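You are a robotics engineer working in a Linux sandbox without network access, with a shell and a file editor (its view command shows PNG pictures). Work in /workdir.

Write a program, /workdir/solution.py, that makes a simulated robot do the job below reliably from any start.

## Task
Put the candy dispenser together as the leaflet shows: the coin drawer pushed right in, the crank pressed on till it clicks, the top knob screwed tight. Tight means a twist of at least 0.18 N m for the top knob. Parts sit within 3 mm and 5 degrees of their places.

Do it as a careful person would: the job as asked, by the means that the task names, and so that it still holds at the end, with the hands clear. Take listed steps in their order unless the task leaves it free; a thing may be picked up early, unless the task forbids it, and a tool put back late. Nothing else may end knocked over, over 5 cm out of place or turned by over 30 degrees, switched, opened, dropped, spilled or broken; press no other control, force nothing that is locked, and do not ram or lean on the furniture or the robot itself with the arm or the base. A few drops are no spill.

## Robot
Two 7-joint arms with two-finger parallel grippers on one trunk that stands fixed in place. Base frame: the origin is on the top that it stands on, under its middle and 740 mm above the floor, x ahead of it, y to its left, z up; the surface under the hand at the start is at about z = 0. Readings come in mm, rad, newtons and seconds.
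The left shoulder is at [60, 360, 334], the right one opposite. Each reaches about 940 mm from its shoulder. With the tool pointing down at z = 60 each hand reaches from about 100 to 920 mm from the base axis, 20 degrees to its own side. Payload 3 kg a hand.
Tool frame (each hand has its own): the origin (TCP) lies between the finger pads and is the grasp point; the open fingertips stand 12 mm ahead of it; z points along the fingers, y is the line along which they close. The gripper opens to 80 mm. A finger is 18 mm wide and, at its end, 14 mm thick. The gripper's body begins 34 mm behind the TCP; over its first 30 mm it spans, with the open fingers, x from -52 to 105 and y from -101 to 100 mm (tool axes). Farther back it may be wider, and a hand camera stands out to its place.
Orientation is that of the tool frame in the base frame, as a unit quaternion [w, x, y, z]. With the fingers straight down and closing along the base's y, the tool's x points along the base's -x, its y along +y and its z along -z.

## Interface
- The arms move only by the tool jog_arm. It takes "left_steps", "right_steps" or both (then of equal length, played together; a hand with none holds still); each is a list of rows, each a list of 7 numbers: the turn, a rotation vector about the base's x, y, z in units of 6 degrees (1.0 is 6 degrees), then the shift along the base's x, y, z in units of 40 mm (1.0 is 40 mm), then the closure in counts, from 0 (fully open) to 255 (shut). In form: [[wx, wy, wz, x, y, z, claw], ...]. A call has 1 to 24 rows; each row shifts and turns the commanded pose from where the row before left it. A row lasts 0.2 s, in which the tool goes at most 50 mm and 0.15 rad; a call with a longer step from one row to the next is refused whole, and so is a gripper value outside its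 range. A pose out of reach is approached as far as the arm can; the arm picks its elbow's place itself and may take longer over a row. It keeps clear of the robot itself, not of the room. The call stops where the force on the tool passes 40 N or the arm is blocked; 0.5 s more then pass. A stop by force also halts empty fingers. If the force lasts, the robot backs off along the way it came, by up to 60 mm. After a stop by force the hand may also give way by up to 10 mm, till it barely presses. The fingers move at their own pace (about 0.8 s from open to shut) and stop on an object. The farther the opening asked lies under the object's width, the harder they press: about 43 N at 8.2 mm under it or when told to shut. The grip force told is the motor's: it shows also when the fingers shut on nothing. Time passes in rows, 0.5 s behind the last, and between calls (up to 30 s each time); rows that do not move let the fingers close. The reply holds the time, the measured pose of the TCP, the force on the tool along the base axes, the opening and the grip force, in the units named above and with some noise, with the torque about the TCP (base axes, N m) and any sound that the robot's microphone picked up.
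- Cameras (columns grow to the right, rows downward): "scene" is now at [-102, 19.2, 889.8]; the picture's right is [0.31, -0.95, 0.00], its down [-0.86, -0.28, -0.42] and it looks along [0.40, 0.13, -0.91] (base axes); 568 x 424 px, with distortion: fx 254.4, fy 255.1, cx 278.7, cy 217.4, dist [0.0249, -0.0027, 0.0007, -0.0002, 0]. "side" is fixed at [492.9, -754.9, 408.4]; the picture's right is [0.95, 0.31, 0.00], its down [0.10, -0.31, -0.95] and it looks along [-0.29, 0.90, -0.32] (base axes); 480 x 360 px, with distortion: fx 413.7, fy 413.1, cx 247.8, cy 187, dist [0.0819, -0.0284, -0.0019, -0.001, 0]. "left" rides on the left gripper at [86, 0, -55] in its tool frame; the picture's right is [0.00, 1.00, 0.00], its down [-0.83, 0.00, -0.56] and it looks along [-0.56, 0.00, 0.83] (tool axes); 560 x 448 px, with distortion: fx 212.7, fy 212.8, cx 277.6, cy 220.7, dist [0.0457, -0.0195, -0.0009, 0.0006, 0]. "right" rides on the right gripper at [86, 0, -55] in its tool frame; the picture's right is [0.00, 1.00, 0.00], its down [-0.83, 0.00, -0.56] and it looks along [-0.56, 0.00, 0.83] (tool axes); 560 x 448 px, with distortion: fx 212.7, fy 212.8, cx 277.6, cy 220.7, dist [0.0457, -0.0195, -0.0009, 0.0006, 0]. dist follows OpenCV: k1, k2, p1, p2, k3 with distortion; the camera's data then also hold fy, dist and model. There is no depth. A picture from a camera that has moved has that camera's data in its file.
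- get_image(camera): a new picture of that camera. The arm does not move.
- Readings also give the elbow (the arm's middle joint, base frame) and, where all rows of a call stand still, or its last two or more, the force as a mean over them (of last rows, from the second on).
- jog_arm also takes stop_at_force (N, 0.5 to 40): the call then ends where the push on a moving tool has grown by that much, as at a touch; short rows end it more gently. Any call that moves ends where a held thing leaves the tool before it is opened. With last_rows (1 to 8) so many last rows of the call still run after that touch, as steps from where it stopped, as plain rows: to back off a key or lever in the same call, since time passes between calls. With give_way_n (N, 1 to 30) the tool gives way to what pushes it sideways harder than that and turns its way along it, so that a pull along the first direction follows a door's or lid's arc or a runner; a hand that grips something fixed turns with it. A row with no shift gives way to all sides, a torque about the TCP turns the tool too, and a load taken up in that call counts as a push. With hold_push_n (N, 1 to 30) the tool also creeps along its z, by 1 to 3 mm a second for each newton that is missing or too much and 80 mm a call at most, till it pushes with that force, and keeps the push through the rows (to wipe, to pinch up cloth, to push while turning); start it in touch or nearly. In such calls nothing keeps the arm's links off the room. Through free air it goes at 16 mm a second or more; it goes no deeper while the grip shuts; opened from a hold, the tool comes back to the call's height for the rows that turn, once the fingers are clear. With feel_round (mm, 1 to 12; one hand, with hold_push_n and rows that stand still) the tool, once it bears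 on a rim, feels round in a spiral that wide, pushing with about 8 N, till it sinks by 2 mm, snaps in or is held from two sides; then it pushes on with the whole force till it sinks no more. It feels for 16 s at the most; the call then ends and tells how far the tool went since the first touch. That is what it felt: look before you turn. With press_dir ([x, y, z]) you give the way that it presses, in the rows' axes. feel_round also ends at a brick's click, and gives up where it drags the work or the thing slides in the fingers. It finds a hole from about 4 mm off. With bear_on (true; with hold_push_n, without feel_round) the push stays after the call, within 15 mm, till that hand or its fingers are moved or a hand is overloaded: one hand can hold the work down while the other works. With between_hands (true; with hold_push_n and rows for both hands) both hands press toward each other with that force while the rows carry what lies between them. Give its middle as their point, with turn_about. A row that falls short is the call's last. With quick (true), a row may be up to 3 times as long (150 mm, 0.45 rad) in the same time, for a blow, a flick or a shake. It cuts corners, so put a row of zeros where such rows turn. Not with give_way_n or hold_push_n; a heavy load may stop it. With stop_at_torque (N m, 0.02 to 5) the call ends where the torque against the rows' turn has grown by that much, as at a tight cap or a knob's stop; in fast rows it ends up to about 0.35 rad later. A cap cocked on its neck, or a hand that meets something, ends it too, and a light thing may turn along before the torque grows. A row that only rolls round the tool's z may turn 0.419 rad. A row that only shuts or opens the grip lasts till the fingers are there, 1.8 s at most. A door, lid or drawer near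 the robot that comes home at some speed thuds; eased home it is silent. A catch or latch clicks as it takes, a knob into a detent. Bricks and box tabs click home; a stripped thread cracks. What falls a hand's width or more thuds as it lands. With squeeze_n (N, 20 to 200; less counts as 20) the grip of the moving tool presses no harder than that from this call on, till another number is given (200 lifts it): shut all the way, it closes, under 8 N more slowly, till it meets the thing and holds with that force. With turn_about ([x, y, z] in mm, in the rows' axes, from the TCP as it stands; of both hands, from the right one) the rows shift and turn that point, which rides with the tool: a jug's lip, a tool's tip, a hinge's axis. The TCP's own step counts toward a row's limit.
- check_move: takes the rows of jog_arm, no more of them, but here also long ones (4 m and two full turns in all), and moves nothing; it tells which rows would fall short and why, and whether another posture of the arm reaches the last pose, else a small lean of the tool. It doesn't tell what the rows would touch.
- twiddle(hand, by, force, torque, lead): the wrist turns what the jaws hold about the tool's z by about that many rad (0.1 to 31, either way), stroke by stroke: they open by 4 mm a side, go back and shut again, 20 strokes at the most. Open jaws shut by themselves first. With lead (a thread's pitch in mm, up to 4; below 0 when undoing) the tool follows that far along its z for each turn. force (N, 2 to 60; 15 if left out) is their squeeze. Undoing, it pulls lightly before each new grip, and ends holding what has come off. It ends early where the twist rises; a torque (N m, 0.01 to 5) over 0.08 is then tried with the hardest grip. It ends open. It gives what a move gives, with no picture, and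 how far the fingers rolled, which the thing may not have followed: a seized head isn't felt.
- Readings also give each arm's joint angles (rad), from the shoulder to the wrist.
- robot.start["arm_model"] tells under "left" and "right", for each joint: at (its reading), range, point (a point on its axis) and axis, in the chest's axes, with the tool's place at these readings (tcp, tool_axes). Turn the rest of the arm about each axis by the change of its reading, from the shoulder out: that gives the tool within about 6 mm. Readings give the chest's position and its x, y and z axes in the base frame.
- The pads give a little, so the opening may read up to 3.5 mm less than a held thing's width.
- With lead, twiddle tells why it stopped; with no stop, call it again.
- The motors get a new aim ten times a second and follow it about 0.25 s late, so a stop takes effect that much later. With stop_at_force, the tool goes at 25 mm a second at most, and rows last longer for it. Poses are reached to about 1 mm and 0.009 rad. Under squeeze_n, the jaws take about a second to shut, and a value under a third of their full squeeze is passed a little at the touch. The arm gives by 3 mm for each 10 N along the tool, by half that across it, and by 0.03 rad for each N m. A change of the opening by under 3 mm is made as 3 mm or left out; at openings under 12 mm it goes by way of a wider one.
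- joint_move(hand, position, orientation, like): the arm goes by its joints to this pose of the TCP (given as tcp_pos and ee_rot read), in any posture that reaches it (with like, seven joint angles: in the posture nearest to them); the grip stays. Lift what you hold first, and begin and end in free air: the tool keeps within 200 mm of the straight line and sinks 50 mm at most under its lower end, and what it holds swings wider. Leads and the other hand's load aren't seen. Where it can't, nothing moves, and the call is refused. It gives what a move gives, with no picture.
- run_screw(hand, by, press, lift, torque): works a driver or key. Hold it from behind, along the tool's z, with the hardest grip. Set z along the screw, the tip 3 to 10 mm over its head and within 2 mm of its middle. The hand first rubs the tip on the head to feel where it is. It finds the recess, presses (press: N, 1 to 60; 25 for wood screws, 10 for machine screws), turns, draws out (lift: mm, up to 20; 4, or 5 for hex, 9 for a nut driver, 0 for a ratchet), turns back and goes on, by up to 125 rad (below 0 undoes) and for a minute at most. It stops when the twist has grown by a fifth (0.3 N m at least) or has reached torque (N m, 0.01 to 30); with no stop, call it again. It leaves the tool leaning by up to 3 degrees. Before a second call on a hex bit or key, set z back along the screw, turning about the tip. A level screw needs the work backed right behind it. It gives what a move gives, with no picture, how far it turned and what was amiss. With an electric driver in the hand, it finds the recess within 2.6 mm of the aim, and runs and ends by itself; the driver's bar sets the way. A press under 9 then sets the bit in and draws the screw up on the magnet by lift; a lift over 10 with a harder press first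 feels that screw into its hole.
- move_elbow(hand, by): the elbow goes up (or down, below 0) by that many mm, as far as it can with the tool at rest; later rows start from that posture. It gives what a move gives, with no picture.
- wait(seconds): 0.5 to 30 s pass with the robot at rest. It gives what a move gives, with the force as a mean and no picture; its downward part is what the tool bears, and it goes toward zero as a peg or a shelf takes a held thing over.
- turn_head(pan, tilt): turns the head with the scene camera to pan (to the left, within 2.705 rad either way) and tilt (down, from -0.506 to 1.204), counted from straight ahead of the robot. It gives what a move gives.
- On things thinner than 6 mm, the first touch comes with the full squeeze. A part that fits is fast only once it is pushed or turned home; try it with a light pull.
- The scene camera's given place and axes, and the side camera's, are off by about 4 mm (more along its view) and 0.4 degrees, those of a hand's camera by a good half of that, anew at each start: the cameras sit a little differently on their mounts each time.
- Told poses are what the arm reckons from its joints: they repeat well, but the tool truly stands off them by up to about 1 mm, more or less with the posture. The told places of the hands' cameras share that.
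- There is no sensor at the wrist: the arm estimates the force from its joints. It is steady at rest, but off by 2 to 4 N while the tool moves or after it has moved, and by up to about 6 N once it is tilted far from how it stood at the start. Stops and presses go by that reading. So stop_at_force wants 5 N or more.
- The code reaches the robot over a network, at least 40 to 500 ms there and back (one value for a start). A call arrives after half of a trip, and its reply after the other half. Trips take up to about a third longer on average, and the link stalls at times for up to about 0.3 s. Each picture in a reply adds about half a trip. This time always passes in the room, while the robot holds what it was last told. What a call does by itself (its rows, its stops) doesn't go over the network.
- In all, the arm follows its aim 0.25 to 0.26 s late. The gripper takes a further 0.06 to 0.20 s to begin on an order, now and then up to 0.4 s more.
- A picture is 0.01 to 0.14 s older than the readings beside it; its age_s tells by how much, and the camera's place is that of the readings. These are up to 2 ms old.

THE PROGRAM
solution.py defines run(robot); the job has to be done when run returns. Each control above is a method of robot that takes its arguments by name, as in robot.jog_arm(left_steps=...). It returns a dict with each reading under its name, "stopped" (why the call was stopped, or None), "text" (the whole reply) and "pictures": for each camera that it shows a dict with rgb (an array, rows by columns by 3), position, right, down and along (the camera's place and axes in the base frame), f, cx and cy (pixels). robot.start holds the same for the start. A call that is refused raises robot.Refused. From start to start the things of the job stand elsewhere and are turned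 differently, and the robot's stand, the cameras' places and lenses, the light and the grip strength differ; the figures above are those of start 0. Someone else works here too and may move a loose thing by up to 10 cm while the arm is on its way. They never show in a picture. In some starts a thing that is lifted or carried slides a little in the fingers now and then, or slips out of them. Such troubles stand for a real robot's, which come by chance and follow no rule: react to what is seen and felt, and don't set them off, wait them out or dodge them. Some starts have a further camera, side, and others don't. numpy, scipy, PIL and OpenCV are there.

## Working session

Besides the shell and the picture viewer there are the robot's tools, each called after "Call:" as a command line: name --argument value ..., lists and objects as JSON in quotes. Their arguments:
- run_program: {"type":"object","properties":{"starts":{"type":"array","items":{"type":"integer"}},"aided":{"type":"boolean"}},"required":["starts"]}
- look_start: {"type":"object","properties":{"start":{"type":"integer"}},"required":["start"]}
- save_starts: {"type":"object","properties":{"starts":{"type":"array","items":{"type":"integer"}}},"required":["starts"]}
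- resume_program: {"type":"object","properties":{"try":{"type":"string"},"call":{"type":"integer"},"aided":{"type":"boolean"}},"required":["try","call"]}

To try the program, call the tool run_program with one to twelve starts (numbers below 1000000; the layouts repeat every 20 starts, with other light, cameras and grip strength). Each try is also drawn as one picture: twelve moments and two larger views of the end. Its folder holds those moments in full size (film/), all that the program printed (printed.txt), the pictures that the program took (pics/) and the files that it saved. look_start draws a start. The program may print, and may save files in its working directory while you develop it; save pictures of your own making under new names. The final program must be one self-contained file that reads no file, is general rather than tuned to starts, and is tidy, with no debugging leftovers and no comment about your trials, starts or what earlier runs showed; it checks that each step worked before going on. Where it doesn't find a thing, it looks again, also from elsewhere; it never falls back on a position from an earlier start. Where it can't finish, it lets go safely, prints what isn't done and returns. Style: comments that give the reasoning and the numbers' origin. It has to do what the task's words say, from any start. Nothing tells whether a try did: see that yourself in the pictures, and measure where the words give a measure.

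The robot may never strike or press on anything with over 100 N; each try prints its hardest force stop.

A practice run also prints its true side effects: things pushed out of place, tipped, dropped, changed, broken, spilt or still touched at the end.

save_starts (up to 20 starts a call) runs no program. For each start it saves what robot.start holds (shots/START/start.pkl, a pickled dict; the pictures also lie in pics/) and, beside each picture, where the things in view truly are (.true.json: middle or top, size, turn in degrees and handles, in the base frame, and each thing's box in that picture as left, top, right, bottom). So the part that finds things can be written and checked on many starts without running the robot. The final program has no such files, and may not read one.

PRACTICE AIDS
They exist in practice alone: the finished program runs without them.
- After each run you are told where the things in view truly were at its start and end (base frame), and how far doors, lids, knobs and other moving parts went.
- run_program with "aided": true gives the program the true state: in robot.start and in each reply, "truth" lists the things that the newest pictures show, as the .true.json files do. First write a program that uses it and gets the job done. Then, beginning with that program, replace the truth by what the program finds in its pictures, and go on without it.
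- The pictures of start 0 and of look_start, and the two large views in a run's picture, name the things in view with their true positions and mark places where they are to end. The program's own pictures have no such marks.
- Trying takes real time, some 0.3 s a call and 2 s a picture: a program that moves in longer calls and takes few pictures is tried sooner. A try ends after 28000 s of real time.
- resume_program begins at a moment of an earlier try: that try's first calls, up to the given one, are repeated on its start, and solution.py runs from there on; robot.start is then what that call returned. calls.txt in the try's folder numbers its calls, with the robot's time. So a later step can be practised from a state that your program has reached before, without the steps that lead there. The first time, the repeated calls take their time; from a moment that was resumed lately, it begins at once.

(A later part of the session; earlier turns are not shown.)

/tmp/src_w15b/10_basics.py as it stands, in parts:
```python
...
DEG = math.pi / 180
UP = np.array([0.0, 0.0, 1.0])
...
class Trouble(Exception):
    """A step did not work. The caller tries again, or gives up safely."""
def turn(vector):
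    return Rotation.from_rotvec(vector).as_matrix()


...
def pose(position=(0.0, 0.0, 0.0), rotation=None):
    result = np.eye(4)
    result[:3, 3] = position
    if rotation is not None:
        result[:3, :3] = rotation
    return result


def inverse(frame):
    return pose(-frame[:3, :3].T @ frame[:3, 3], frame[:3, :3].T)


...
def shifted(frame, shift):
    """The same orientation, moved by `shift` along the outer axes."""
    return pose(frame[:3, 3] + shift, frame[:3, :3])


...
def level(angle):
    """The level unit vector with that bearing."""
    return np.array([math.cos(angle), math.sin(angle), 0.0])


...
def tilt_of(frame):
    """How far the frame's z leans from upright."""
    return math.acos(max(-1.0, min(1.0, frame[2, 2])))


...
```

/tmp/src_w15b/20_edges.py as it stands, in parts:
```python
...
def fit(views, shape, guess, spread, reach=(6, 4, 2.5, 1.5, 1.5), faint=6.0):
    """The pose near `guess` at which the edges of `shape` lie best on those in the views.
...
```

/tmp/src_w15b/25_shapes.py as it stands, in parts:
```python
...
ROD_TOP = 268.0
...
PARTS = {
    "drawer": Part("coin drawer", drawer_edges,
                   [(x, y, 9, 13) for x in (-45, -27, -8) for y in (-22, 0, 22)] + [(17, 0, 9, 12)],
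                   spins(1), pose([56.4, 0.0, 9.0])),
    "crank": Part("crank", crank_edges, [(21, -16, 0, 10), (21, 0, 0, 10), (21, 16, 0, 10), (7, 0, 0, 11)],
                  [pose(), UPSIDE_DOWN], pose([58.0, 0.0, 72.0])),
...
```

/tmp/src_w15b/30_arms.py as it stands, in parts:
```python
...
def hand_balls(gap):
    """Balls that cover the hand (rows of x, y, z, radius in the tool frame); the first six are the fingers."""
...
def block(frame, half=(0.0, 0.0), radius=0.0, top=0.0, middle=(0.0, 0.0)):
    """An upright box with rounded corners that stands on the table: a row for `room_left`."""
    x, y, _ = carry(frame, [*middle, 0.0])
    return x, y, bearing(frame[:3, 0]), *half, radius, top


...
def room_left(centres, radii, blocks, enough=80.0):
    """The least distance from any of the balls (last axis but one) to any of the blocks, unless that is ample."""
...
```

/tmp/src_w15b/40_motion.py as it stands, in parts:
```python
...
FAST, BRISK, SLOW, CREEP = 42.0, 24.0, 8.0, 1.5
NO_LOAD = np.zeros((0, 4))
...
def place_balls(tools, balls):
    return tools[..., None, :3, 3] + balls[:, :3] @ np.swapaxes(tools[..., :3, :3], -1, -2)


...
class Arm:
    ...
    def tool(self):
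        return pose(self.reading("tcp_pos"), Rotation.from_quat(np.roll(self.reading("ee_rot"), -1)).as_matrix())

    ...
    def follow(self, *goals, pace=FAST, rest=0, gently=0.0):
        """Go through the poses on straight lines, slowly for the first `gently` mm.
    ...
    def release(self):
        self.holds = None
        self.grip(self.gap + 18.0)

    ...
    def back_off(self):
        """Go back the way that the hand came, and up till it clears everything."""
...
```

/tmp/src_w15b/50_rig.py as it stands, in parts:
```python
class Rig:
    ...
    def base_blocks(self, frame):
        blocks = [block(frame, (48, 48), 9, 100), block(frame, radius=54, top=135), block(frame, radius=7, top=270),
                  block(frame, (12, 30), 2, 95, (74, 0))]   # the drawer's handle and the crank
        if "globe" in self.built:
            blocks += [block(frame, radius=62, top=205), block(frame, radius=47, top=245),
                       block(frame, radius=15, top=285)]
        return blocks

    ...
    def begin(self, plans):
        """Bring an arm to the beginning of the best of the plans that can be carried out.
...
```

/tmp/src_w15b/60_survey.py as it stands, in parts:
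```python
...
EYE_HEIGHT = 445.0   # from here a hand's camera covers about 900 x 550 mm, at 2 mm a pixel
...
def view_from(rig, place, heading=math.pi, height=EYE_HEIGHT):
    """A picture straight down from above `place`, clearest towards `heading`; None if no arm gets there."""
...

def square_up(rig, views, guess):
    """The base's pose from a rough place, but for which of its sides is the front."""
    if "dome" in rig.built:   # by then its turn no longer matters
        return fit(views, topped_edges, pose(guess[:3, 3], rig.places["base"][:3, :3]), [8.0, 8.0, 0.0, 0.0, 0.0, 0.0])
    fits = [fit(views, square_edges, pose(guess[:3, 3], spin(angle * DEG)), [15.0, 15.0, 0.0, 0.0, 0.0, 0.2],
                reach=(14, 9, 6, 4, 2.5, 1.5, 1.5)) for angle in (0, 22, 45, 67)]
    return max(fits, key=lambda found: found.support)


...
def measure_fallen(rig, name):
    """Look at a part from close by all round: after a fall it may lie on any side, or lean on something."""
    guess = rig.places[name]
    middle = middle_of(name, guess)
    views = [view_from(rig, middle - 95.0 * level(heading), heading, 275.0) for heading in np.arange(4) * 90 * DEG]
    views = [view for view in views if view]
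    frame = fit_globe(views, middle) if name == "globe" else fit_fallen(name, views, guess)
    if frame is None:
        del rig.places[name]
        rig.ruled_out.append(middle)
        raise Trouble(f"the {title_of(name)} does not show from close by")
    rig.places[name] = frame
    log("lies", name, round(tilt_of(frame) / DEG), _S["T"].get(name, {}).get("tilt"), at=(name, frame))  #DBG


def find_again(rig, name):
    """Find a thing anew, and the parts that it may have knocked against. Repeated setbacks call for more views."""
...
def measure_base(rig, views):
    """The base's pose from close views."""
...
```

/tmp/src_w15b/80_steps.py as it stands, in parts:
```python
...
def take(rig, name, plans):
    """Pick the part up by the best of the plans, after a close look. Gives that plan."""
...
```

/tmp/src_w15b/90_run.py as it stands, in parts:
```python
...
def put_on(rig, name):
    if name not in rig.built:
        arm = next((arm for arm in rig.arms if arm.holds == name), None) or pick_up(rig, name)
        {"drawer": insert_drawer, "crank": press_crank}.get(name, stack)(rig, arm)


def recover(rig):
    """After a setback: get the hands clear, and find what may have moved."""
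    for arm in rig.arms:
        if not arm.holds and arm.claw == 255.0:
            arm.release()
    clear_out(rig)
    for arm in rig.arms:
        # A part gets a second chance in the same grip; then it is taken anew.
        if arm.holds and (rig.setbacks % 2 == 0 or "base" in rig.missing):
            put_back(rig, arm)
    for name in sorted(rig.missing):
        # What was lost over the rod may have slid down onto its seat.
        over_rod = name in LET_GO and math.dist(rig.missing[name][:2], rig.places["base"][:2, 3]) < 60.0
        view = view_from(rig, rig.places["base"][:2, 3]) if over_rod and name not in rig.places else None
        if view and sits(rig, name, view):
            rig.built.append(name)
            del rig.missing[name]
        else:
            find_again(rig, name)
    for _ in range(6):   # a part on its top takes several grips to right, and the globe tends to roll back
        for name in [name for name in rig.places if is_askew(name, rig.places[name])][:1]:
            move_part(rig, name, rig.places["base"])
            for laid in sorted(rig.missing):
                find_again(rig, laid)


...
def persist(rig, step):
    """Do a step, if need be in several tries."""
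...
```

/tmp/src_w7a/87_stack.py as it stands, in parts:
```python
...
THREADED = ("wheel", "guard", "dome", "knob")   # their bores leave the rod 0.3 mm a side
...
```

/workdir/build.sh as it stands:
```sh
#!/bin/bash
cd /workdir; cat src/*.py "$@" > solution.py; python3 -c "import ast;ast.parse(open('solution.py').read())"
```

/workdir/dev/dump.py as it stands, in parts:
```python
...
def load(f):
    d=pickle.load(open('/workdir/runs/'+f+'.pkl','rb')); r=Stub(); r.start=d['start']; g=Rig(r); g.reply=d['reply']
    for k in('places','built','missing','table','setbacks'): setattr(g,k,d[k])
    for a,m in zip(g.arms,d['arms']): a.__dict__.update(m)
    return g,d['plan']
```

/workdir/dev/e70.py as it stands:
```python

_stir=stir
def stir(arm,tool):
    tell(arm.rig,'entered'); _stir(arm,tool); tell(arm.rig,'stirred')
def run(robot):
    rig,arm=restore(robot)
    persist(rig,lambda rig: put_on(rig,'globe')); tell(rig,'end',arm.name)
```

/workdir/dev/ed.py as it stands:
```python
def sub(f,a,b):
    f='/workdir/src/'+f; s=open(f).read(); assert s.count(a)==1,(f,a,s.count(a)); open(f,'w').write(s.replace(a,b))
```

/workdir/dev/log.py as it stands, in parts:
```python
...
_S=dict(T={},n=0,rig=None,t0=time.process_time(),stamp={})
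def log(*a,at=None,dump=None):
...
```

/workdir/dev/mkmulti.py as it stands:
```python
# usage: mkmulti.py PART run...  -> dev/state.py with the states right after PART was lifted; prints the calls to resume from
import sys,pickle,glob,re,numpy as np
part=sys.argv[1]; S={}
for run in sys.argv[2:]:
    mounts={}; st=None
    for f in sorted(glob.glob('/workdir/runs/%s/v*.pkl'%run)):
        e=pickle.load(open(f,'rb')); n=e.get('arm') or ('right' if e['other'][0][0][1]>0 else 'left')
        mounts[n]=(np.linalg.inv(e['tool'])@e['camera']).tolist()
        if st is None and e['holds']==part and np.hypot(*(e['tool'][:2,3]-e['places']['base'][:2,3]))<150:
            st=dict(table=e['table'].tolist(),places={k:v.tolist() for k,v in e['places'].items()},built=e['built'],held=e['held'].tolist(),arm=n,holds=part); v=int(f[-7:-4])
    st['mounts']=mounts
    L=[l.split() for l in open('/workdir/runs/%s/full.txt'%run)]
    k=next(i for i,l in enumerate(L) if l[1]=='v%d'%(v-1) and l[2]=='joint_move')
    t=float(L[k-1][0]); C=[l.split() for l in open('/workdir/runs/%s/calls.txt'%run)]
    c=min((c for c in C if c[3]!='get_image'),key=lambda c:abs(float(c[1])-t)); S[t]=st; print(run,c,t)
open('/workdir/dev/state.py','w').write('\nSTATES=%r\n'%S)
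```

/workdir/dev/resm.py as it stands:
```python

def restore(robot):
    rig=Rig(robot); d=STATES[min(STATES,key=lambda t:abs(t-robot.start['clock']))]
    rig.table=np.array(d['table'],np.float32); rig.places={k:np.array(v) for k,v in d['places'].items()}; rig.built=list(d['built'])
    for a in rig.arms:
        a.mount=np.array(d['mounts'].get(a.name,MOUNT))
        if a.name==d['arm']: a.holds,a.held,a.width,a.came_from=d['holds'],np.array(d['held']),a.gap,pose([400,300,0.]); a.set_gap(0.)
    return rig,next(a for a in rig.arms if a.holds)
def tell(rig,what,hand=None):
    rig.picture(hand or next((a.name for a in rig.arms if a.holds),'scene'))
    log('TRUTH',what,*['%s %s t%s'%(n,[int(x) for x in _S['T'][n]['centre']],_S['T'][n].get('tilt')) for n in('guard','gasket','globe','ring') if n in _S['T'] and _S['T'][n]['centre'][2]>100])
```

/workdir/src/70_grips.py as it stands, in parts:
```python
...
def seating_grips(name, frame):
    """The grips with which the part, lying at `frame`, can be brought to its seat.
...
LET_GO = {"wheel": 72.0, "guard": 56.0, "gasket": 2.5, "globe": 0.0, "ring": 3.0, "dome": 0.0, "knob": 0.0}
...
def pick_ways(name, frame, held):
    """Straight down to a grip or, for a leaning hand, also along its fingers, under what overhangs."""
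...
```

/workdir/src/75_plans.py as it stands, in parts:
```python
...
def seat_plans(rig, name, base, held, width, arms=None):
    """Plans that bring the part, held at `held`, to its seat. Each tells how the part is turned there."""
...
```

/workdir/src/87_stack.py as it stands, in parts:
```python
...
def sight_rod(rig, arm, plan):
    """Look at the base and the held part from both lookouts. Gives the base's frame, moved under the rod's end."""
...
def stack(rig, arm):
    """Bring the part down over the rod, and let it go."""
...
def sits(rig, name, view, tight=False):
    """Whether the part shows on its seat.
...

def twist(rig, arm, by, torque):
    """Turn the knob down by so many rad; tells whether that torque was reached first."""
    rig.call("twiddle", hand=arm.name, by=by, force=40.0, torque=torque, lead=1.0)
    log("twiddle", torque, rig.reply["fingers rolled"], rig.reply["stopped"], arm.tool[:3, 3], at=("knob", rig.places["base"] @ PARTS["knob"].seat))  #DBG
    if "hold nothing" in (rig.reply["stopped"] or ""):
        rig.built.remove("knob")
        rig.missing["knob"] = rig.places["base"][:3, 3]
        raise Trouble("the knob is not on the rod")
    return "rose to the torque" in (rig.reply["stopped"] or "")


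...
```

Call:
resume_program --try "055_start158" --call 261 --aided true

```text
start 158: the program ran to its end; ended at 518 s after 27 calls; force stops 0; side effects: none; picture: runs/071_start158/film.png
truly, at the start (base frame, mm): candy dispenser base middle [371.0, 12.0, 134.0], turned 161.0 degrees; dispensing wheel middle [180.0, 212.0, 11.0], turned 23.0 degrees; guard plate middle [358.0, -271.0, 9.0], turned -139.0 degrees; globe gasket middle [190.0, 91.0, 5.0], turned -9.0 degrees; dispenser globe middle [370.0, 320.0, 53.0], turned 154.0 degrees; top ring middle [237.0, -116.0, 6.0], turned -84.0 degrees; dispenser dome middle [342.0, 528.0, 14.0], turned 153.0 degrees; coin drawer middle [190.0, 444.0, 11.0], turned -159.0 degrees; dispenser crank middle [391.0, -425.0, 9.0], turned -104.0 degrees; top knob middle [103.0, -187.0, 13.0], turned -70.0 degrees; leaflet middle [583.0, -245.0, 133.0], turned -89.0 degrees
truly, at the end (base frame, mm): candy dispenser base middle [369.0, 12.0, 134.0], turned 134.0 degrees; dispensing wheel middle [367.0, 11.0, 111.0], turned 13.0 degrees; guard plate middle [367.0, 11.0, 131.0], turned 18.0 degrees; globe gasket middle [367.0, 10.0, 127.0], turned -13.0 degrees; dispenser globe middle [366.0, 10.0, 179.0], turned 122.0 degrees; top ring middle [237.0, -116.0, 6.0], turned -84.0 degrees; dispenser dome middle [342.0, 528.0, 14.0], turned 153.0 degrees; coin drawer middle [398.0, 40.0, 20.0], turned 134.0 degrees; dispenser crank middle [419.0, 60.0, 72.0], turned 134.0 degrees; top knob middle [103.0, -187.0, 13.0], turned -70.0 degrees; leaflet middle [583.0, -245.0, 133.0], turned -89.0 degrees
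 500/  2 v4 TRUTH entered guard [367, 11, 131] t0 gasket [367, 12, 129] t1 globe [366, 12, 181] t1
 511/  2 v5 TRUTH stirred guard [367, 11, 131] t0 gasket [367, 10, 127] t0 globe [366, 10, 183] t1
 518/  2 v7 TRUTH end guard [367, 11, 131] t0 gasket [367, 10, 127] t0 globe [366, 10, 179] t0
```

Call:
resume_program --try "047_start157" --call 313 --aided true

```text
start 157: the program ran to its end; ended at 665 s after 27 calls; force stops 0; side effects: none; picture: runs/072_start157/film.png
truly, at the start (base frame, mm): candy dispenser base middle [420.0, 91.0, 134.0], turned 75.0 degrees; dispensing wheel middle [251.0, -76.0, 11.0], turned 102.0 degrees; guard plate middle [307.0, -322.0, 9.0], turned -69.0 degrees; globe gasket middle [263.0, 66.0, 5.0], turned 70.0 degrees; dispenser globe middle [454.0, 267.0, 53.0], turned -115.0 degrees; top ring middle [395.0, -123.0, 6.0], turned 96.0 degrees; dispenser dome middle [320.0, 428.0, 14.0], turned 17.0 degrees; coin drawer middle [283.0, 249.0, 11.0], turned 78.0 degrees; dispenser crank middle [156.0, -272.0, 9.0], turned 41.0 degrees; top knob middle [266.0, -191.0, 13.0], turned 100.0 degrees; leaflet middle [588.0, -212.0, 133.0], turned -90.0 degrees
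truly, at the end (base frame, mm): candy dispenser base middle [510.0, 100.0, 134.0], turned -59.0 degrees; dispensing wheel middle [512.0, 102.0, 111.0], turned 60.0 degrees; guard plate middle [512.0, 101.0, 131.0], turned -178.0 degrees; globe gasket middle [513.0, 101.0, 127.0], turned 148.0 degrees; dispenser globe middle [512.0, 100.0, 179.0], turned -144.0 degrees; top ring middle [395.0, -123.0, 6.0], turned 96.0 degrees; dispenser dome middle [320.0, 428.0, 14.0], turned 17.0 degrees; coin drawer middle [476.0, 79.0, 20.0], turned -59.0 degrees; dispenser crank middle [450.0, 64.0, 72.0], turned -59.0 degrees; top knob middle [560.0, 510.0, 13.0], turned -169.0 degrees; leaflet middle [588.0, -212.0, 133.0], turned -90.0 degrees
 646/  2 v4 TRUTH entered guard [512, 101, 131] t0 gasket [513, 100, 130] t0 globe [513, 100, 182] t0
 659/  2 v5 TRUTH stirred guard [512, 101, 131] t0 gasket [513, 101, 127] t0 globe [513, 101, 182] t0
 665/  2 v7 TRUTH end guard [512, 101, 131] t0 gasket [513, 101, 127] t0 globe [512, 100, 179] t0
```

Call:
resume_program --try "043_start148" --call 333 --aided true

```text
start 148: the program ran to its end; ended at 635 s after 25 calls; force stops 0; side effects: none; picture: runs/073_start148/film.png
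truly, at the start (base frame, mm): candy dispenser base middle [288.0, 150.0, 134.0], turned -90.0 degrees; dispensing wheel middle [159.0, 229.0, 11.0], turned -12.0 degrees; guard plate middle [404.0, -152.0, 9.0], turned -30.0 degrees; globe gasket middle [198.0, -17.0, 5.0], turned -136.0 degrees; dispenser globe middle [511.0, 252.0, 53.0], turned -9.0 degrees; top ring middle [255.0, -204.0, 6.0], turned -141.0 degrees; dispenser dome middle [380.0, 444.0, 14.0], turned 0.0 degrees; coin drawer middle [216.0, 386.0, 11.0], turned 10.0 degrees; dispenser crank middle [125.0, -216.0, 9.0], turned 80.0 degrees; top knob middle [343.0, 30.0, 13.0], turned -163.0 degrees; leaflet middle [583.0, -102.0, 133.0], turned -89.0 degrees
truly, at the end (base frame, mm): candy dispenser base middle [335.0, 152.0, 134.0], turned 0.0 degrees; dispensing wheel middle [335.0, 154.0, 111.0], turned 0.0 degrees; guard plate middle [335.0, 155.0, 131.0], turned 119.0 degrees; globe gasket middle [335.0, 155.0, 127.0], turned -107.0 degrees; dispenser globe middle [334.0, 155.0, 179.0], turned 50.0 degrees; top ring middle [255.0, -204.0, 6.0], turned -141.0 degrees; dispenser dome middle [380.0, 444.0, 14.0], turned 0.0 degrees; coin drawer middle [335.0, 112.0, 20.0], turned 0.0 degrees; dispenser crank middle [334.0, 82.0, 72.0], turned 0.0 degrees; top knob middle [590.0, 540.0, 13.0], turned -117.0 degrees; leaflet middle [583.0, -102.0, 133.0], turned -89.0 degrees
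 620/  2 v4 TRUTH entered guard [335, 155, 131] t0 gasket [334, 154, 127] t0 globe [333, 154, 180] t0
 629/  2 v5 TRUTH stirred guard [335, 155, 131] t0 gasket [335, 155, 127] t0 globe [335, 155, 182] t1
 635/  2 v7 TRUTH end guard [335, 155, 131] t0 gasket [335, 155, 127] t0 globe [334, 155, 179] t0
```

```bash
cd /workdir; grep -h "peck\|down\|seated" runs/07[1-3]*/log.txt | cut -c1-160; cat > dev/e71.py <<'E'

_eg=enter_gasket
_rig_n=[0]
_co=centred_on
def centred_on(name,view,base):
    b=_co(name,view,base)
    return shifted(b,2.6*level(ERR*DEG)) if name=='guard' and _S['rig'].arms[0].holds!=_S['rig'].arms[1].holds else (base if _S['rig'].arms[0].holds!=_S['rig'].arms[1].holds else b)
ERR=100
E
./build.sh dev/log.py dev/state.py dev/resm.py dev/e70.py dev/e71.py
```

```text
 500/  2 v3 peck [0. 0. 0.] 0.00 | true-est [ 0.4 -0.6  1.2]
 513/  2 v5 down 0.00 | true-est [ 1.1 -1.   1.8]
 516/  2 v6 seated globe [-0.3 -0.6 -1.2] [0.3 0.1 0. ] 0.44 385 | true-est [ 1.  -1.2  0. ]
 646/  2 v3 peck [0. 0. 0.] 0.00 | true-est [-0.4  0.   0.6]
 660/  2 v5 down 0.00 | true-est [1.  0.6 0.5]
 664/  2 v6 seated globe [ 0.6 -0.1 -0.5] [ 0.3  0.4 -0. ] 0.39 392 | true-est [-1.5 -0.9  0. ]
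 620/  2 v3 peck [0. 0. 0.] 0.00 | true-est [-0.  -0.5  0.7]
 630/  2 v5 down 0.00 | true-est [0.6 1.  0.7]
 633/  2 v6 seated globe [-2.  -0.2 -0.5] [0.2 1.1 0. ] 0.47 392 | true-est [-1.   1.2  0. ]
```

Call:
resume_program --try "055_start158" --call 261 --aided true

```text
start 158: the program ran to its end; ended at 805 s after 187 calls; force stops 0; side effects: none; picture: runs/074_start158/film.png
truly, at the start (base frame, mm): candy dispenser base middle [371.0, 12.0, 134.0], turned 161.0 degrees; dispensing wheel middle [180.0, 212.0, 11.0], turned 23.0 degrees; guard plate middle [358.0, -271.0, 9.0], turned -139.0 degrees; globe gasket middle [190.0, 91.0, 5.0], turned -9.0 degrees; dispenser globe middle [370.0, 320.0, 53.0], turned 154.0 degrees; top ring middle [237.0, -116.0, 6.0], turned -84.0 degrees; dispenser dome middle [342.0, 528.0, 14.0], turned 153.0 degrees; coin drawer middle [190.0, 444.0, 11.0], turned -159.0 degrees; dispenser crank middle [391.0, -425.0, 9.0], turned -104.0 degrees; top knob middle [103.0, -187.0, 13.0], turned -70.0 degrees; leaflet middle [583.0, -245.0, 133.0], turned -89.0 degrees
truly, at the end (base frame, mm): candy dispenser base middle [369.0, 12.0, 134.0], turned 134.0 degrees; dispensing wheel middle [366.0, 10.0, 111.0], turned 13.0 degrees; guard plate middle [366.0, 10.0, 131.0], turned 18.0 degrees; globe gasket middle [368.0, 11.0, 127.0], turned -12.0 degrees; dispenser globe middle [369.0, 12.0, 179.0], turned 121.0 degrees; top ring middle [237.0, -116.0, 6.0], turned -84.0 degrees; dispenser dome middle [342.0, 528.0, 14.0], turned 153.0 degrees; coin drawer middle [398.0, 40.0, 20.0], turned 134.0 degrees; dispenser crank middle [419.0, 60.0, 72.0], turned 134.0 degrees; top knob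 middle [103.0, -187.0, 13.0], turned -70.0 degrees; leaflet middle [583.0, -245.0, 133.0], turned -89.0 degrees
 490/  1 v2 SETBACK it slipped out of the fingers [d01]
 552/ 17 v9 SETBACK the globe does not show from close by [d02]
 623/ 33 v16 SETBACK the globe does not show from close by [d03]
 786/ 83 v35 SETBACK the globe does not show from close by [d04]
 804/ 84 v37 TRUTH end guard [366, 10, 131] t0 gasket [368, 11, 127] t0 globe [369, 12, 179] t0
```

Call:
resume_program --try "047_start157" --call 313 --aided true

```text
start 157: the program ran to its end; ended at 693 s after 47 calls; force stops 0; side effects: none; picture: runs/075_start157/film.png
truly, at the start (base frame, mm): candy dispenser base middle [420.0, 91.0, 134.0], turned 75.0 degrees; dispensing wheel middle [251.0, -76.0, 11.0], turned 102.0 degrees; guard plate middle [307.0, -322.0, 9.0], turned -69.0 degrees; globe gasket middle [263.0, 66.0, 5.0], turned 70.0 degrees; dispenser globe middle [454.0, 267.0, 53.0], turned -115.0 degrees; top ring middle [395.0, -123.0, 6.0], turned 96.0 degrees; dispenser dome middle [320.0, 428.0, 14.0], turned 17.0 degrees; coin drawer middle [283.0, 249.0, 11.0], turned 78.0 degrees; dispenser crank middle [156.0, -272.0, 9.0], turned 41.0 degrees; top knob middle [266.0, -191.0, 13.0], turned 100.0 degrees; leaflet middle [588.0, -212.0, 133.0], turned -90.0 degrees
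truly, at the end (base frame, mm): candy dispenser base middle [510.0, 100.0, 134.0], turned -59.0 degrees; dispensing wheel middle [512.0, 102.0, 111.0], turned 60.0 degrees; guard plate middle [512.0, 101.0, 131.0], turned -178.0 degrees; globe gasket middle [513.0, 101.0, 127.0], turned 148.0 degrees; dispenser globe middle [512.0, 102.0, 179.0], turned -144.0 degrees; top ring middle [395.0, -123.0, 6.0], turned 96.0 degrees; dispenser dome middle [320.0, 428.0, 14.0], turned 17.0 degrees; coin drawer middle [476.0, 79.0, 20.0], turned -59.0 degrees; dispenser crank middle [450.0, 64.0, 72.0], turned -59.0 degrees; top knob middle [560.0, 510.0, 13.0], turned -169.0 degrees; leaflet middle [588.0, -212.0, 133.0], turned -90.0 degrees
 677/  2 v4 TRUTH entered guard [512, 101, 131] t0 gasket [513, 101, 127] t0 globe [512, 102, 179] t1
 686/  2 v5 TRUTH stirred guard [512, 101, 131] t0 gasket [513, 101, 127] t0 globe [513, 102, 182] t0
 693/  2 v7 TRUTH end guard [512, 101, 131] t0 gasket [513, 101, 127] t0 globe [512, 102, 179] t0
```

Call:
resume_program --try "043_start148" --call 333 --aided true

```text
start 148: the program crashed; ended at 1986 s after 816 calls; force stops 0; side effects: gum globe on the floor; picture: runs/076_start148/film.png
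truly, at the start (base frame, mm): candy dispenser base middle [288.0, 150.0, 134.0], turned -90.0 degrees; dispensing wheel middle [159.0, 229.0, 11.0], turned -12.0 degrees; guard plate middle [404.0, -152.0, 9.0], turned -30.0 degrees; globe gasket middle [198.0, -17.0, 5.0], turned -136.0 degrees; dispenser globe middle [511.0, 252.0, 53.0], turned -9.0 degrees; top ring middle [255.0, -204.0, 6.0], turned -141.0 degrees; dispenser dome middle [380.0, 444.0, 14.0], turned 0.0 degrees; coin drawer middle [216.0, 386.0, 11.0], turned 10.0 degrees; dispenser crank middle [125.0, -216.0, 9.0], turned 80.0 degrees; top knob middle [343.0, 30.0, 13.0], turned -163.0 degrees; leaflet middle [583.0, -102.0, 133.0], turned -89.0 degrees
truly, at the end (base frame, mm): candy dispenser base middle [335.0, 152.0, 134.0], turned 0.0 degrees; dispensing wheel middle [335.0, 154.0, 111.0], turned 0.0 degrees; guard plate middle [335.0, 155.0, 131.0], turned 119.0 degrees; globe gasket middle [334.0, 154.0, 129.0], turned -102.0 degrees; dispenser globe middle [-941.0, -476.0, -682.0], turned 150.0 degrees; top ring middle [221.0, -211.0, 6.0], turned -145.0 degrees; dispenser dome middle [380.0, 444.0, 14.0], turned 0.0 degrees; coin drawer middle [335.0, 112.0, 20.0], turned 0.0 degrees; dispenser crank middle [334.0, 82.0, 72.0], turned 0.0 degrees; top knob middle [590.0, 540.0, 13.0], turned -117.0 degrees
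 604/  1 v0 SETBACK it slipped out of the fingers [d01]
 730/ 49 v18 SETBACK the globe does not show from close by [d02]
 882/105 v38 SETBACK the globe does not show from close by [d03]
 948/122 v47 SETBACK the globe does not show from close by [d04]
1158/210 v72 SETBACK the globe does not show from close by [d05]
1218/227 v78 SETBACK the globe does not show from close by [d06]
1373/277 v97 SETBACK the globe does not show from close by [d07]
1542/332 v117 SETBACK the globe does not show from close by [d08]
1729/403 v139 SETBACK the globe does not show from close by [d09]
1874/449 v156 SETBACK the globe does not show from close by [d10]
1923/463 v161 SETBACK the globe does not show from close by [d11]
1986/478 v167 SETBACK the globe does not show from close by [d12]
Traceback (most recent call last):
  File "solution.py", line 2998, in run
    persist(rig,lambda rig: put_on(rig,'globe')); tell(rig,'end',arm.name)
    ~~~~~~~^^^^^^^^^^^^^^^^^^^^^^^^^^^^^^^^^^^^^
  File "solution.py", line 2902, in persist
    raise Trouble(reason)
<run_path>.Trouble: the globe does not show from close by
```

```bash
cd /workdir && grep -h "peck\|down\|seated" runs/075*/log.txt runs/074*/log.txt | cut -c1-160; cat > /tmp/e3.py <<'E'
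exec(open('/workdir/dev/ed.py').read())
sub('87_stack.py','''def twist(rig, arm, by, torque):
''','''def fit_round_rod(rig, name):
    """The pose of the gasket, the globe or the ring, if it lies on the stack with the rod through it; else None."""
    seat = rig.places["base"] @ PARTS[name].seat
    views = [view_from(rig, seat[:3, 3] - 95.0 * level(heading), heading) for heading in np.arange(4) * 90 * DEG]
    views = [view for view in views if view]
    # Off the middle, it lies flat on what is below, or droops by about a degree for each mm.
    starts = [seat] + [seat @ pose(off * level(heading) + 4.0 * UP, turn(droop * DEG * np.cross(UP, level(heading))))
                       for off in (5, 13, 21, 29) for droop in (0, off) for heading in np.arange(12) * 30 * DEG]
    edges = PARTS[name].raised_edges
    fits = [fit(views, edges, start, [6.0, 6.0, 4.0, 0.15, 0.15, 0.0], (8, 4)) for start in starts]
    fits = [fit(views, edges, found.frame, [3.0, 3.0, 3.0, 0.1, 0.1, 0.0])
            for found in fits[:1] + sorted(fits, key=lambda found: -found.support)[:12]]
    best = max(fits, key=lambda found: found.support)
    log("round rod", name, len(views), best.support, fits[0].support, (inverse(seat) @ best.frame)[:3, 3], tilt_of(best.frame) / DEG, at=(name, best.frame))  #DBG
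    return best.frame if best.support > 0.25 else None


def take_off_rod(rig, name, frame):
    """Pick up a part that lies round the rod. A ring is taken where its wall is farthest from the rod."""
    grips, base = seating_grips(name, frame), rig.places["base"]
    offers = [(pick_ways(name, frame @ twin, inverse(grip.tool))[0], grip)
              for grip in grips for twin in PARTS[name].twins]
    rooms = [math.dist(way[-1][:2, 3], base[:2, 3]) for way, _ in offers]
    offers = [offer for offer, room in zip(offers, rooms) if room > max(rooms) - 6.0]
    plans = rig.plans([way for way, _ in offers], gap=grips[0].opening, load=NO_LOAD,
                      blocks=rig.blocks(("base",)), tall=rig.base_blocks(base))
    for plan in plans:
        plan.grip = offers[plan.index][1]
    rig.places[name] = frame
    take(rig, name, plans)


def regain(rig, name):
    """Look on the stack for a part that was lost over it. Tells whether it has slid onto its seat or is held again."""
    seat = rig.places["base"] @ PARTS[name].seat
    rig.places.pop(name, None)
    if name in THREADED:
        view = view_from(rig, seat[:2, 3])
        if not (view and sits(rig, name, view)):
            return False
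    else:
        frame = fit_round_rod(rig, name)
        if frame is None:
            return False
        if math.dist(frame[:2, 3], seat[:2, 3]) > 3.5 or frame[2, 3] > seat[2, 3] + 2.2 or tilt_of(frame) > 3 * DEG:
            take_off_rod(rig, name, frame)
            return True
    rig.built.append(name)
    del rig.missing[name]
    return True


def twist(rig, arm, by, torque):
''')
sub('90_run.py','''        # What was lost over the rod may have slid down onto its seat.
        over_rod = name in LET_GO and math.dist(rig.missing[name][:2], rig.places["base"][:2, 3]) < 60.0
        view = view_from(rig, rig.places["base"][:2, 3]) if over_rod and name not in rig.places else None
        if view and sits(rig, name, view):
            rig.built.append(name)
            del rig.missing[name]
        else:
            find_again(rig, name)
''','''        over_rod = name in LET_GO and math.dist(rig.missing[name][:2], rig.places["base"][:2, 3]) < 66.0
        if not (over_rod and regain(rig, name)):
            find_again(rig, name)
''')
E
python3 /tmp/e3.py; cat > dev/e72.py <<'E'

def run(robot):
    # let the part go off the rod's middle, and see the recovery
    rig,arm=restore(robot); name=arm.holds
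    def step(rig):
        if rig.setbacks: return put_on(rig,name)
        plan=rig.begin(seat_plans(rig,name,rig.places["base"],arm.held,arm.gap,[arm]))
        base=sight_rod(rig,arm,plan); seat=PARTS[name].seat@plan.twin
        off,ang,h=OFFS[round(robot.start['clock'])%len(OFFS)]
        t=shifted(base@seat@inverse(arm.held),off*level(ang*DEG))
        arm.follow(shifted(t,(ROD_TOP+20-seat[2,3])*UP),pace=BRISK); arm.follow(shifted(t,h*UP),pace=SLOW,rest=2)
        rig.missing[name]=arm.tool[:3,3]; arm.release(); arm.back_off(); tell(rig,'dropped',arm.name)
        raise Trouble('dropped')
    try: persist(rig,step)
    except Trouble as e: log('END',e)
    tell(rig,'end',arm.name)
TRIES=5
OFFS=[(20,30,28),(12,200,28),(16,120,28)]
E
python3 dev/mkmulti.py ring 055_start158 047_start157 043_start148 && ./build.sh dev/log.py dev/state.py dev/resm.py dev/e72.py
```

```text
 643/  1 v3 peck [0. 0. 0.] 5.75 | true-est [-0.3  0.   0.3]
 649/  1 v3 peck [2. 0. 0.] 5.87 | true-est [-0.1 -0.1  0.2]
 657/  1 v3 peck [-2.  0.  0.] 5.73 | true-est [ 0.1 -0.1  0.3]
 661/  1 v3 peck [1.  1.7 0. ] 5.63 | true-est [0.5 0.1 0.4]
 666/  1 v3 peck [-1.  -1.7  0. ] 5.36 | true-est [-1.2  0.2 -0.3]
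 670/  1 v3 peck [-1.   1.7  0. ] 6.03 | true-est [-0.7 -0.1 -0. ]
 677/  1 v3 peck [ 1.  -1.7  0. ] 0.00 | true-est [-0.6  0.2 -0.2]
 688/  2 v5 down 0.00 | true-est [-0.2  0.   0.4]
 691/  2 v6 seated globe [-0.3 -1.1 -0. ] [ 0.5  1.1 -0. ] 0.35 392 | true-est [-1.7  0.9  0. ]
 495/  2 v3 seated globe [ 1.6  2.9 -9.2] [ 2.3 -0.3  0. ] 0.52 392 | true-est [3.7 0.8 0. ]
 569/ 18 v10 seated globe [ 1.2  0.3 -5.2] [0.7 0.7 0. ] 0.41 392 | true-est [3.7 0.8 0. ]
 637/ 33 v17 seated globe [-0.9  0.2 -6.3] [1.1 2.7 0. ] 0.48 392 | true-est [3.7 0.8 0. ]
 804/ 84 v36 seated globe [ 0.6 -1.  -2.9] [-0.1  1.1  0. ] 0.40 392 | true-est [3.7 0.8 0. ]
055_start158 ['290', '523.0', 's', 'jog_arm'] 523.0
047_start157 ['340', '670.0', 's', 'jog_arm'] 670.0
043_start148 ['359', '639.0', 's', 'jog_arm'] 639.0
```

```bash
cd /workdir && cat > /tmp/e4.py <<'E'
exec(open('/workdir/dev/ed.py').read())
sub('87_stack.py','''    seat = rig.places["base"] @ PARTS[name].seat
    views = [view_from(rig, seat[:3, 3] - 95.0 * level(heading), heading) for heading in np.arange(4) * 90 * DEG]
    views = [view for view in views if view]
''','''    views = views_round(rig, rig.places["base"][:3, 3], EYE_HEIGHT)
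    seat = measure_base(rig, views) @ PARTS[name].seat
''')
sub('87_stack.py','''    seat = rig.places["base"] @ PARTS[name].seat
    rig.places.pop(name, None)
    if name in THREADED:
        view = view_from(rig, seat[:2, 3])
''','''    rig.places.pop(name, None)
    if name in THREADED:
        view = view_from(rig, rig.places["base"][:2, 3])
''')
sub('87_stack.py','''        if math.dist(frame[:2, 3], seat[:2, 3]) > 3.5 or frame[2, 3] > seat[2, 3] + 2.2 or tilt_of(frame) > 3 * DEG:
''','''        error = inverse(rig.places["base"] @ PARTS[name].seat) @ frame
        if math.hypot(*error[:2, 3]) > 3.5 or error[2, 3] > 2.2 or tilt_of(error) > 3 * DEG:
''')
sub('60_survey.py','''    views = [view_from(rig, middle - 95.0 * level(heading), heading, 275.0) for heading in np.arange(4) * 90 * DEG]
    views = [view for view in views if view]
''','''    views = views_round(rig, middle, 275.0)
''')
sub('60_survey.py','''def square_up(''','''def views_round(rig, place, height):
    """Pictures of a place from those of its four sides that an arm can get to."""
    views = [view_from(rig, place - 95.0 * level(heading), heading, height) for heading in np.arange(4) * 90 * DEG]
    return [view for view in views if view]


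def square_up(''')
E
python3 /tmp/e4.py; ./build.sh dev/log.py dev/state.py dev/resm.py dev/e72.py
```

```text
(no output)
```

Call:
resume_program --try "055_start158" --call 290 --aided true

```text
start 158: the program ran to its end; ended at 683 s after 100 calls; force stops 0; side effects: none; picture: runs/077_start158/film.png
truly, at the start (base frame, mm): candy dispenser base middle [371.0, 12.0, 134.0], turned 161.0 degrees; dispensing wheel middle [180.0, 212.0, 11.0], turned 23.0 degrees; guard plate middle [358.0, -271.0, 9.0], turned -139.0 degrees; globe gasket middle [190.0, 91.0, 5.0], turned -9.0 degrees; dispenser globe middle [370.0, 320.0, 53.0], turned 154.0 degrees; top ring middle [237.0, -116.0, 6.0], turned -84.0 degrees; dispenser dome middle [342.0, 528.0, 14.0], turned 153.0 degrees; coin drawer middle [190.0, 444.0, 11.0], turned -159.0 degrees; dispenser crank middle [391.0, -425.0, 9.0], turned -104.0 degrees; top knob middle [103.0, -187.0, 13.0], turned -70.0 degrees; leaflet middle [583.0, -245.0, 133.0], turned -89.0 degrees
truly, at the end (base frame, mm): candy dispenser base middle [369.0, 12.0, 134.0], turned 134.0 degrees; dispensing wheel middle [367.0, 10.0, 111.0], turned 13.0 degrees; guard plate middle [367.0, 10.0, 131.0], turned 18.0 degrees; globe gasket middle [367.0, 10.0, 127.0], turned -10.0 degrees; dispenser globe middle [367.0, 9.0, 179.0], turned 127.0 degrees; top ring middle [367.0, 8.0, 230.0], turned -113.0 degrees; dispenser dome middle [342.0, 528.0, 14.0], turned 153.0 degrees; coin drawer middle [398.0, 40.0, 20.0], turned 134.0 degrees; dispenser crank middle [419.0, 60.0, 72.0], turned 134.0 degrees; top knob middle [103.0, -187.0, 13.0], turned -70.0 degrees; leaflet middle [583.0, -245.0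, 133.0], turned -89.0 degrees
 532/  1 v3 TRUTH dropped guard [367, 10, 131] t0 gasket [367, 10, 127] t0 globe [367, 9, 179] t0
 532/  1 v3 SETBACK dropped [d01]
 682/ 19 v19 TRUTH end guard [367, 10, 131] t0 gasket [367, 10, 127] t0 globe [367, 9, 179] t0 ring [367, 8, 230] t0
```

Call:
resume_program --try "043_start148" --call 359 --aided true

```text
start 148: the program ran to its end; ended at 805 s after 118 calls; force stops 0; side effects: gum globe is still touched; picture: runs/078_start148/film.png
truly, at the start (base frame, mm): candy dispenser base middle [288.0, 150.0, 134.0], turned -90.0 degrees; dispensing wheel middle [159.0, 229.0, 11.0], turned -12.0 degrees; guard plate middle [404.0, -152.0, 9.0], turned -30.0 degrees; globe gasket middle [198.0, -17.0, 5.0], turned -136.0 degrees; dispenser globe middle [511.0, 252.0, 53.0], turned -9.0 degrees; top ring middle [255.0, -204.0, 6.0], turned -141.0 degrees; dispenser dome middle [380.0, 444.0, 14.0], turned 0.0 degrees; coin drawer middle [216.0, 386.0, 11.0], turned 10.0 degrees; dispenser crank middle [125.0, -216.0, 9.0], turned 80.0 degrees; top knob middle [343.0, 30.0, 13.0], turned -163.0 degrees; leaflet middle [583.0, -102.0, 133.0], turned -89.0 degrees
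truly, at the end (base frame, mm): candy dispenser base middle [335.0, 152.0, 134.0], turned 0.0 degrees; dispensing wheel middle [335.0, 154.0, 111.0], turned 0.0 degrees; guard plate middle [335.0, 155.0, 131.0], turned 119.0 degrees; globe gasket middle [334.0, 154.0, 127.0], turned -102.0 degrees; dispenser globe middle [335.0, 155.0, 179.0], turned 50.0 degrees; top ring middle [357.0, 166.0, 228.0], turned -105.0 degrees; dispenser dome middle [380.0, 444.0, 14.0], turned 0.0 degrees; coin drawer middle [335.0, 112.0, 20.0], turned 0.0 degrees; dispenser crank middle [334.0, 82.0, 72.0], turned 0.0 degrees; top knob middle [590.0, 540.0, 13.0], turned -117.0 degrees; leaflet middle [583.0, -102.0, 133.0], turned -89.0 degrees
 654/  1 v3 TRUTH dropped guard [335, 155, 131] t0 gasket [334, 154, 127] t0 globe [335, 155, 179] t0 ring [357, 165, 228] t31
 654/  1 v3 SETBACK dropped [d01]
 691/ 11 v8 SETBACK a finger met something on the way down [d02]
 730/ 18 v13 SETBACK a finger met something on the way down [d03]
 770/ 25 v18 SETBACK a finger met something on the way down [d04]
 805/ 32 v23 SETBACK a finger met something on the way down [d05]
 805/ 32 v23 END a finger met something on the way down
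 805/ 32 v24 TRUTH end guard [335, 155, 131] t0 gasket [334, 154, 127] t0 globe [335, 155, 179] t0 ring [357, 166, 228] t31
```

```bash
cd /workdir && cut -c1-200 runs/077_start158/log.txt | grep -v "in hand" | head -30; echo; cut -c1-200 runs/078_start148/log.txt | grep -v "in hand" | tail -32; grep "v8 " runs/078_start148/full.txt | cut -c1-220
```

```text
 525/  1 v2 base 0.46 936 | true-est [ 0.3 -1.5  0.6] yaw -0
 525/  1 v2 rod [ 0.6 -0.5  0. ] 0.73 88
 532/  1 v3 TRUTH dropped guard [367, 10, 131] t0 gasket [367, 10, 127] t0 globe [367, 9, 179] t0
 532/  1 v3 SETBACK dropped [d01]
 567/  5 v7 base 0.30 1864 | true-est [ 1.4 -0.2 -1.1] yaw -0
 567/  8 v7 round rod ring 4 0.17 0.11 [-4.2 -3.7 -2.8] 16.05 | true-est [-130.5 -120.8 -221. ]
 575/  9 v8 find ring 0.92 | true-est [5.  1.  0.5]
 575/  9 v8 find knob 0.86 | true-est [4. 2. 0.]
 629/ 14 v12 fallen ring 4 0.77 [(0.83, 0), (0.82, 0)]
 629/ 14 v12 lies ring 0 0 | true-est [0.1 0.1 0.5]
 644/ 17 v12 take ring left lean 0 cost 0.31
 646/ 17 v13 find ring 0.95 | true-est [ 1.1 -1.9  0.5]
 649/ 17 v14 lying ring 0.97 157 | true-est [ 0.  -1.   0.5]
 666/ 18 v16 base 0.37 763 | true-est [-0.9 -1.5  0.5] yaw -0
 666/ 18 v16 rod [-0.2 -0.2  0. ] 0.79 88
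 678/ 19 v17 down 0.00 | true-est [-0.3  0.   1.1]
 681/ 19 v18 seated ring [-1.7 -1.6 -0.4] [-0.1 -0.7  0. ] 0.70 157 | true-est [-0.7 -3.4 -0. ]
 682/ 19 v19 TRUTH end guard [367, 10, 131] t0 gasket [367, 10, 127] t0 globe [367, 9, 179] t0 ring [367, 8, 230] t0

 648/  1 v2 base 0.51 925 | true-est [ 0.5  1.  -0.1] yaw 1
 648/  1 v2 rod [-0.   0.3  0. ] 0.84 88
 654/  1 v3 TRUTH dropped guard [335, 155, 131] t0 gasket [334, 154, 127] t0 globe [335, 155, 179] t0 ring [357, 165, 228] t31
 654/  1 v3 SETBACK dropped [d01]
 676/  8 v7 base 0.43 1740 | true-est [ 1.7 -0.7 -0.3] yaw 1
 676/ 10 v7 round rod ring 4 0.50 0.15 [-8.5 19.7 -0.9] 30.59 | true-est [ 1.3 -0.1 -0.3]
 683/ 11 v7 take ring left lean 2 cost 0.11
 684/ 11 v8 find ring 0.25 | true-est [-160.2   89.1  222.5]
 691/ 11 v8 SETBACK a finger met something on the way down [d02]
 709/ 15 v12 base 0.41 1744 | true-est [ 2.3  0.7 -0.2] yaw 1
 709/ 17 v12 round rod ring 4 0.44 0.14 [-9.9 20.2 -1.6] 30.36 | true-est [1.4 0.9 0.4]
 722/ 18 v12 take ring right lean 19 cost 0.19
 724/ 18 v13 find ring 0.24 | true-est [-160.1   90.   222.5]
 730/ 18 v13 SETBACK a finger met something on the way down [d03]
 756/ 22 v17 base 0.32 1741 | true-est [ 1.5  1.1 -0.4] yaw 2
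 756/ 25 v17 round rod ring 4 0.44 0.15 [-10.6  19.3  -0.2] 30.60 | true-est [ 1.3  0.9 -1. ]
 762/ 25 v17 take ring left lean 25 cost 0.09
 763/ 25 v18 find ring 0.23 | true-est [-160.2   93.1  222.5]
 770/ 25 v18 SETBACK a finger met something on the way down [d04]
 789/ 29 v22 base 0.41 1742 | true-est [ 1.9  0.9 -0.2] yaw 1
 789/ 31 v22 round rod ring 4 0.42 0.14 [-10.6  19.5  -1.5] 30.12 | true-est [1.6 0.6 0.3]
 797/ 32 v22 take ring left lean -5 cost 0.17
 798/ 32 v23 find ring 0.24 | true-est [-159.8   89.7  222.5]
 805/ 32 v23 SETBACK a finger met something on the way down [d05]
 805/ 32 v23 END a finger met something on the way down
 805/ 32 v24 TRUTH end guard [335, 155, 131] t0 gasket [334, 154, 127] t0 globe [335, 155, 179] t0 ring [357, 166, 228] t31
685.8 v8 jog_arm left 4 rows d=[  0.1  -0.5 -71.6] claw 159  | pos [389.1, 183.5, 284.1] F [-1.3, -3.7, 0.8] M [0.16, -0.13, -0.12] gap 29.5 | 
687.3 v8 jog_arm left 5 rows d=[ -0.2  -0.2 -39.6] claw 159  | pos [389.0, 183.4, 244.7] F [-0.7, -3.4, 2.0] M [-0.01, -0.13, -0.03] gap 29.5 | 
689.8 v8 jog_arm left 12 rows d=[ -0.1  -0.1 -26.2] claw 159 {'stop_at_force': 8.0} | pos [389.5, 183.4, 227.8] F [-0.2, -4.3, 2.6] M [0.19, 0.05, -0.17] gap 29.6 | stopped in row 10 (left hand): the force on the tool ch
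691.0 v8 jog_arm left 5 rows d=[-0.6 -0.1 -9.3] claw 159 {'stop_at_force': 8.0} | pos [389.7, 183.4, 227.6] F [-0.7, -5.2, 4.4] M [0.22, 0.04, -0.14] gap 29.6 | stopped in row 3 (left hand): the force on the tool changed
693.8 v8 jog_arm left 11 rows d=[ -0.9   0.4 128.2] claw 159  | pos [388.2, 183.6, 355.5] F [-1.1, -3.1, -0.2] M [-0.01, -0.1, -0.15] gap 29.5 | 
696.7 v8 joint_move left   | pos [217.9, 121.1, 352.4] F [1.6, 0.9, -2.1] M [0.19, -0.18, 0.14] gap 29.5 | 
698.1 v8 jog_arm left 1 rows d=[0. 0. 0.] claw 0  | pos [218.0, 121.1, 352.3] F [1.6, 0.8, -2.1] M [0.19, -0.17, 0.13] gap 80.0 | 
```

```bash
cd /workdir && cat > /tmp/e5.py <<'E'
exec(open('/workdir/dev/ed.py').read())
sub('87_stack.py','''    """Pick up a part that lies round the rod. A ring is taken where its wall is farthest from the rod."""
    grips, base = seating_grips(name, frame), rig.places["base"]
    offers = [(pick_ways(name, frame @ twin, inverse(grip.tool))[0], grip)
              for grip in grips for twin in PARTS[name].twins]
    rooms = [math.dist(way[-1][:2, 3], base[:2, 3]) for way, _ in offers]
    offers = [offer for offer, room in zip(offers, rooms) if room > max(rooms) - 6.0]
    plans = rig.plans([way for way, _ in offers], gap=grips[0].opening, load=NO_LOAD,
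                      blocks=rig.blocks(("base",)), tall=rig.base_blocks(base))
    for plan in plans:
        plan.grip = offers[plan.index][1]
''','''    """Pick up a part that lies round the rod: clear of the rod, but high up, since its low side lies on the stack."""
    grips, base = seating_grips(name, frame), rig.places["base"]
    offers = [(pick_ways(name, frame @ twin, inverse(grip.tool))[0], grip)
              for grip in grips for twin in PARTS[name].twins]
    plans = rig.plans([way for way, _ in offers], gap=grips[0].opening, load=NO_LOAD,
                      blocks=rig.blocks(("base",)), tall=rig.base_blocks(base))
    hand, rod = hand_balls(grips[0].opening), [block(base, radius=3.0, top=ROD_TOP)]
    for plan in plans:
        plan.grip = offers[plan.index][1]
        room = room_left(place_balls(plan.way[-1], hand), hand[:, 3], rod)
        plan.cost += 3.0 * max(2.0 - room, 0.0) - 0.5 * plan.way[-1][2, 3]
''')
E
python3 /tmp/e5.py; cat > /tmp/t5.py <<'E'
exec(open('/workdir/dev/dump.py').read())
g,_=load('078_start148/d02')
fr=g.places['ring']
def take(rig,name,plans):
    base=rig.places['base']; hand=hand_balls(30.); rod=[block(base,radius=3.,top=ROD_TOP)]
    for p in sorted(plans,key=lambda p:p.cost)[:14]:
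        t=p.way[-1]; print(p.arm.name,round(p.cost,1),t[:3,3]-base[:3,3],'room',room_left(place_balls(t,hand),hand[:,3],rod).round(1),'lean',round(math.asin(t[2,0])/DEG),'roll',round(math.asin(t[2,1])/DEG))
take_off_rod(g,'ring',fr)
E
python3 /tmp/t5.py; ./build.sh dev/log.py dev/state.py dev/resm.py dev/e72.py
```

```text
(no output)
```

```bash
cd /workdir && sed -i "s/fr=g.places\['ring'\]/fr=g.places.pop('ring')/" /tmp/t5.py; python3 /tmp/t5.py
```

```text
left -128.3 [ -0.78  -4.32 256.66] room 2.5 lean 2 roll -30
left -128.2 [ -0.78  -4.32 256.66] room 2.5 lean 2 roll -30
left -128.1 [ -0.78  -4.32 256.66] room 2.5 lean 2 roll -30
right -128.1 [ -0.78  -4.32 256.66] room 2.5 lean -2 roll 30
left -128.1 [ -0.78  -4.32 256.66] room 2.5 lean -2 roll 30
right -128.1 [ -0.78  -4.32 256.66] room 2.5 lean -2 roll 30
right -128.1 [ -0.78  -4.32 256.66] room 2.5 lean -2 roll 30
left -128.1 [ -4.41   4.79 256.4 ] room 2.7 lean -5 roll -30
left -128.1 [ -4.41   4.79 256.4 ] room 2.7 lean -5 roll -30
left -128.0 [ -4.41   4.79 256.4 ] room 2.7 lean -5 roll -30
right -128.0 [ -4.41   4.79 256.4 ] room 2.7 lean 5 roll 30
right -128.0 [ -4.41   4.79 256.4 ] room 2.7 lean 5 roll 30
right -128.0 [ -4.41   4.79 256.4 ] room 2.7 lean 5 roll 30
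left -127.8 [ -4.41   4.79 256.4 ] room 2.7 lean 5 roll 30
```

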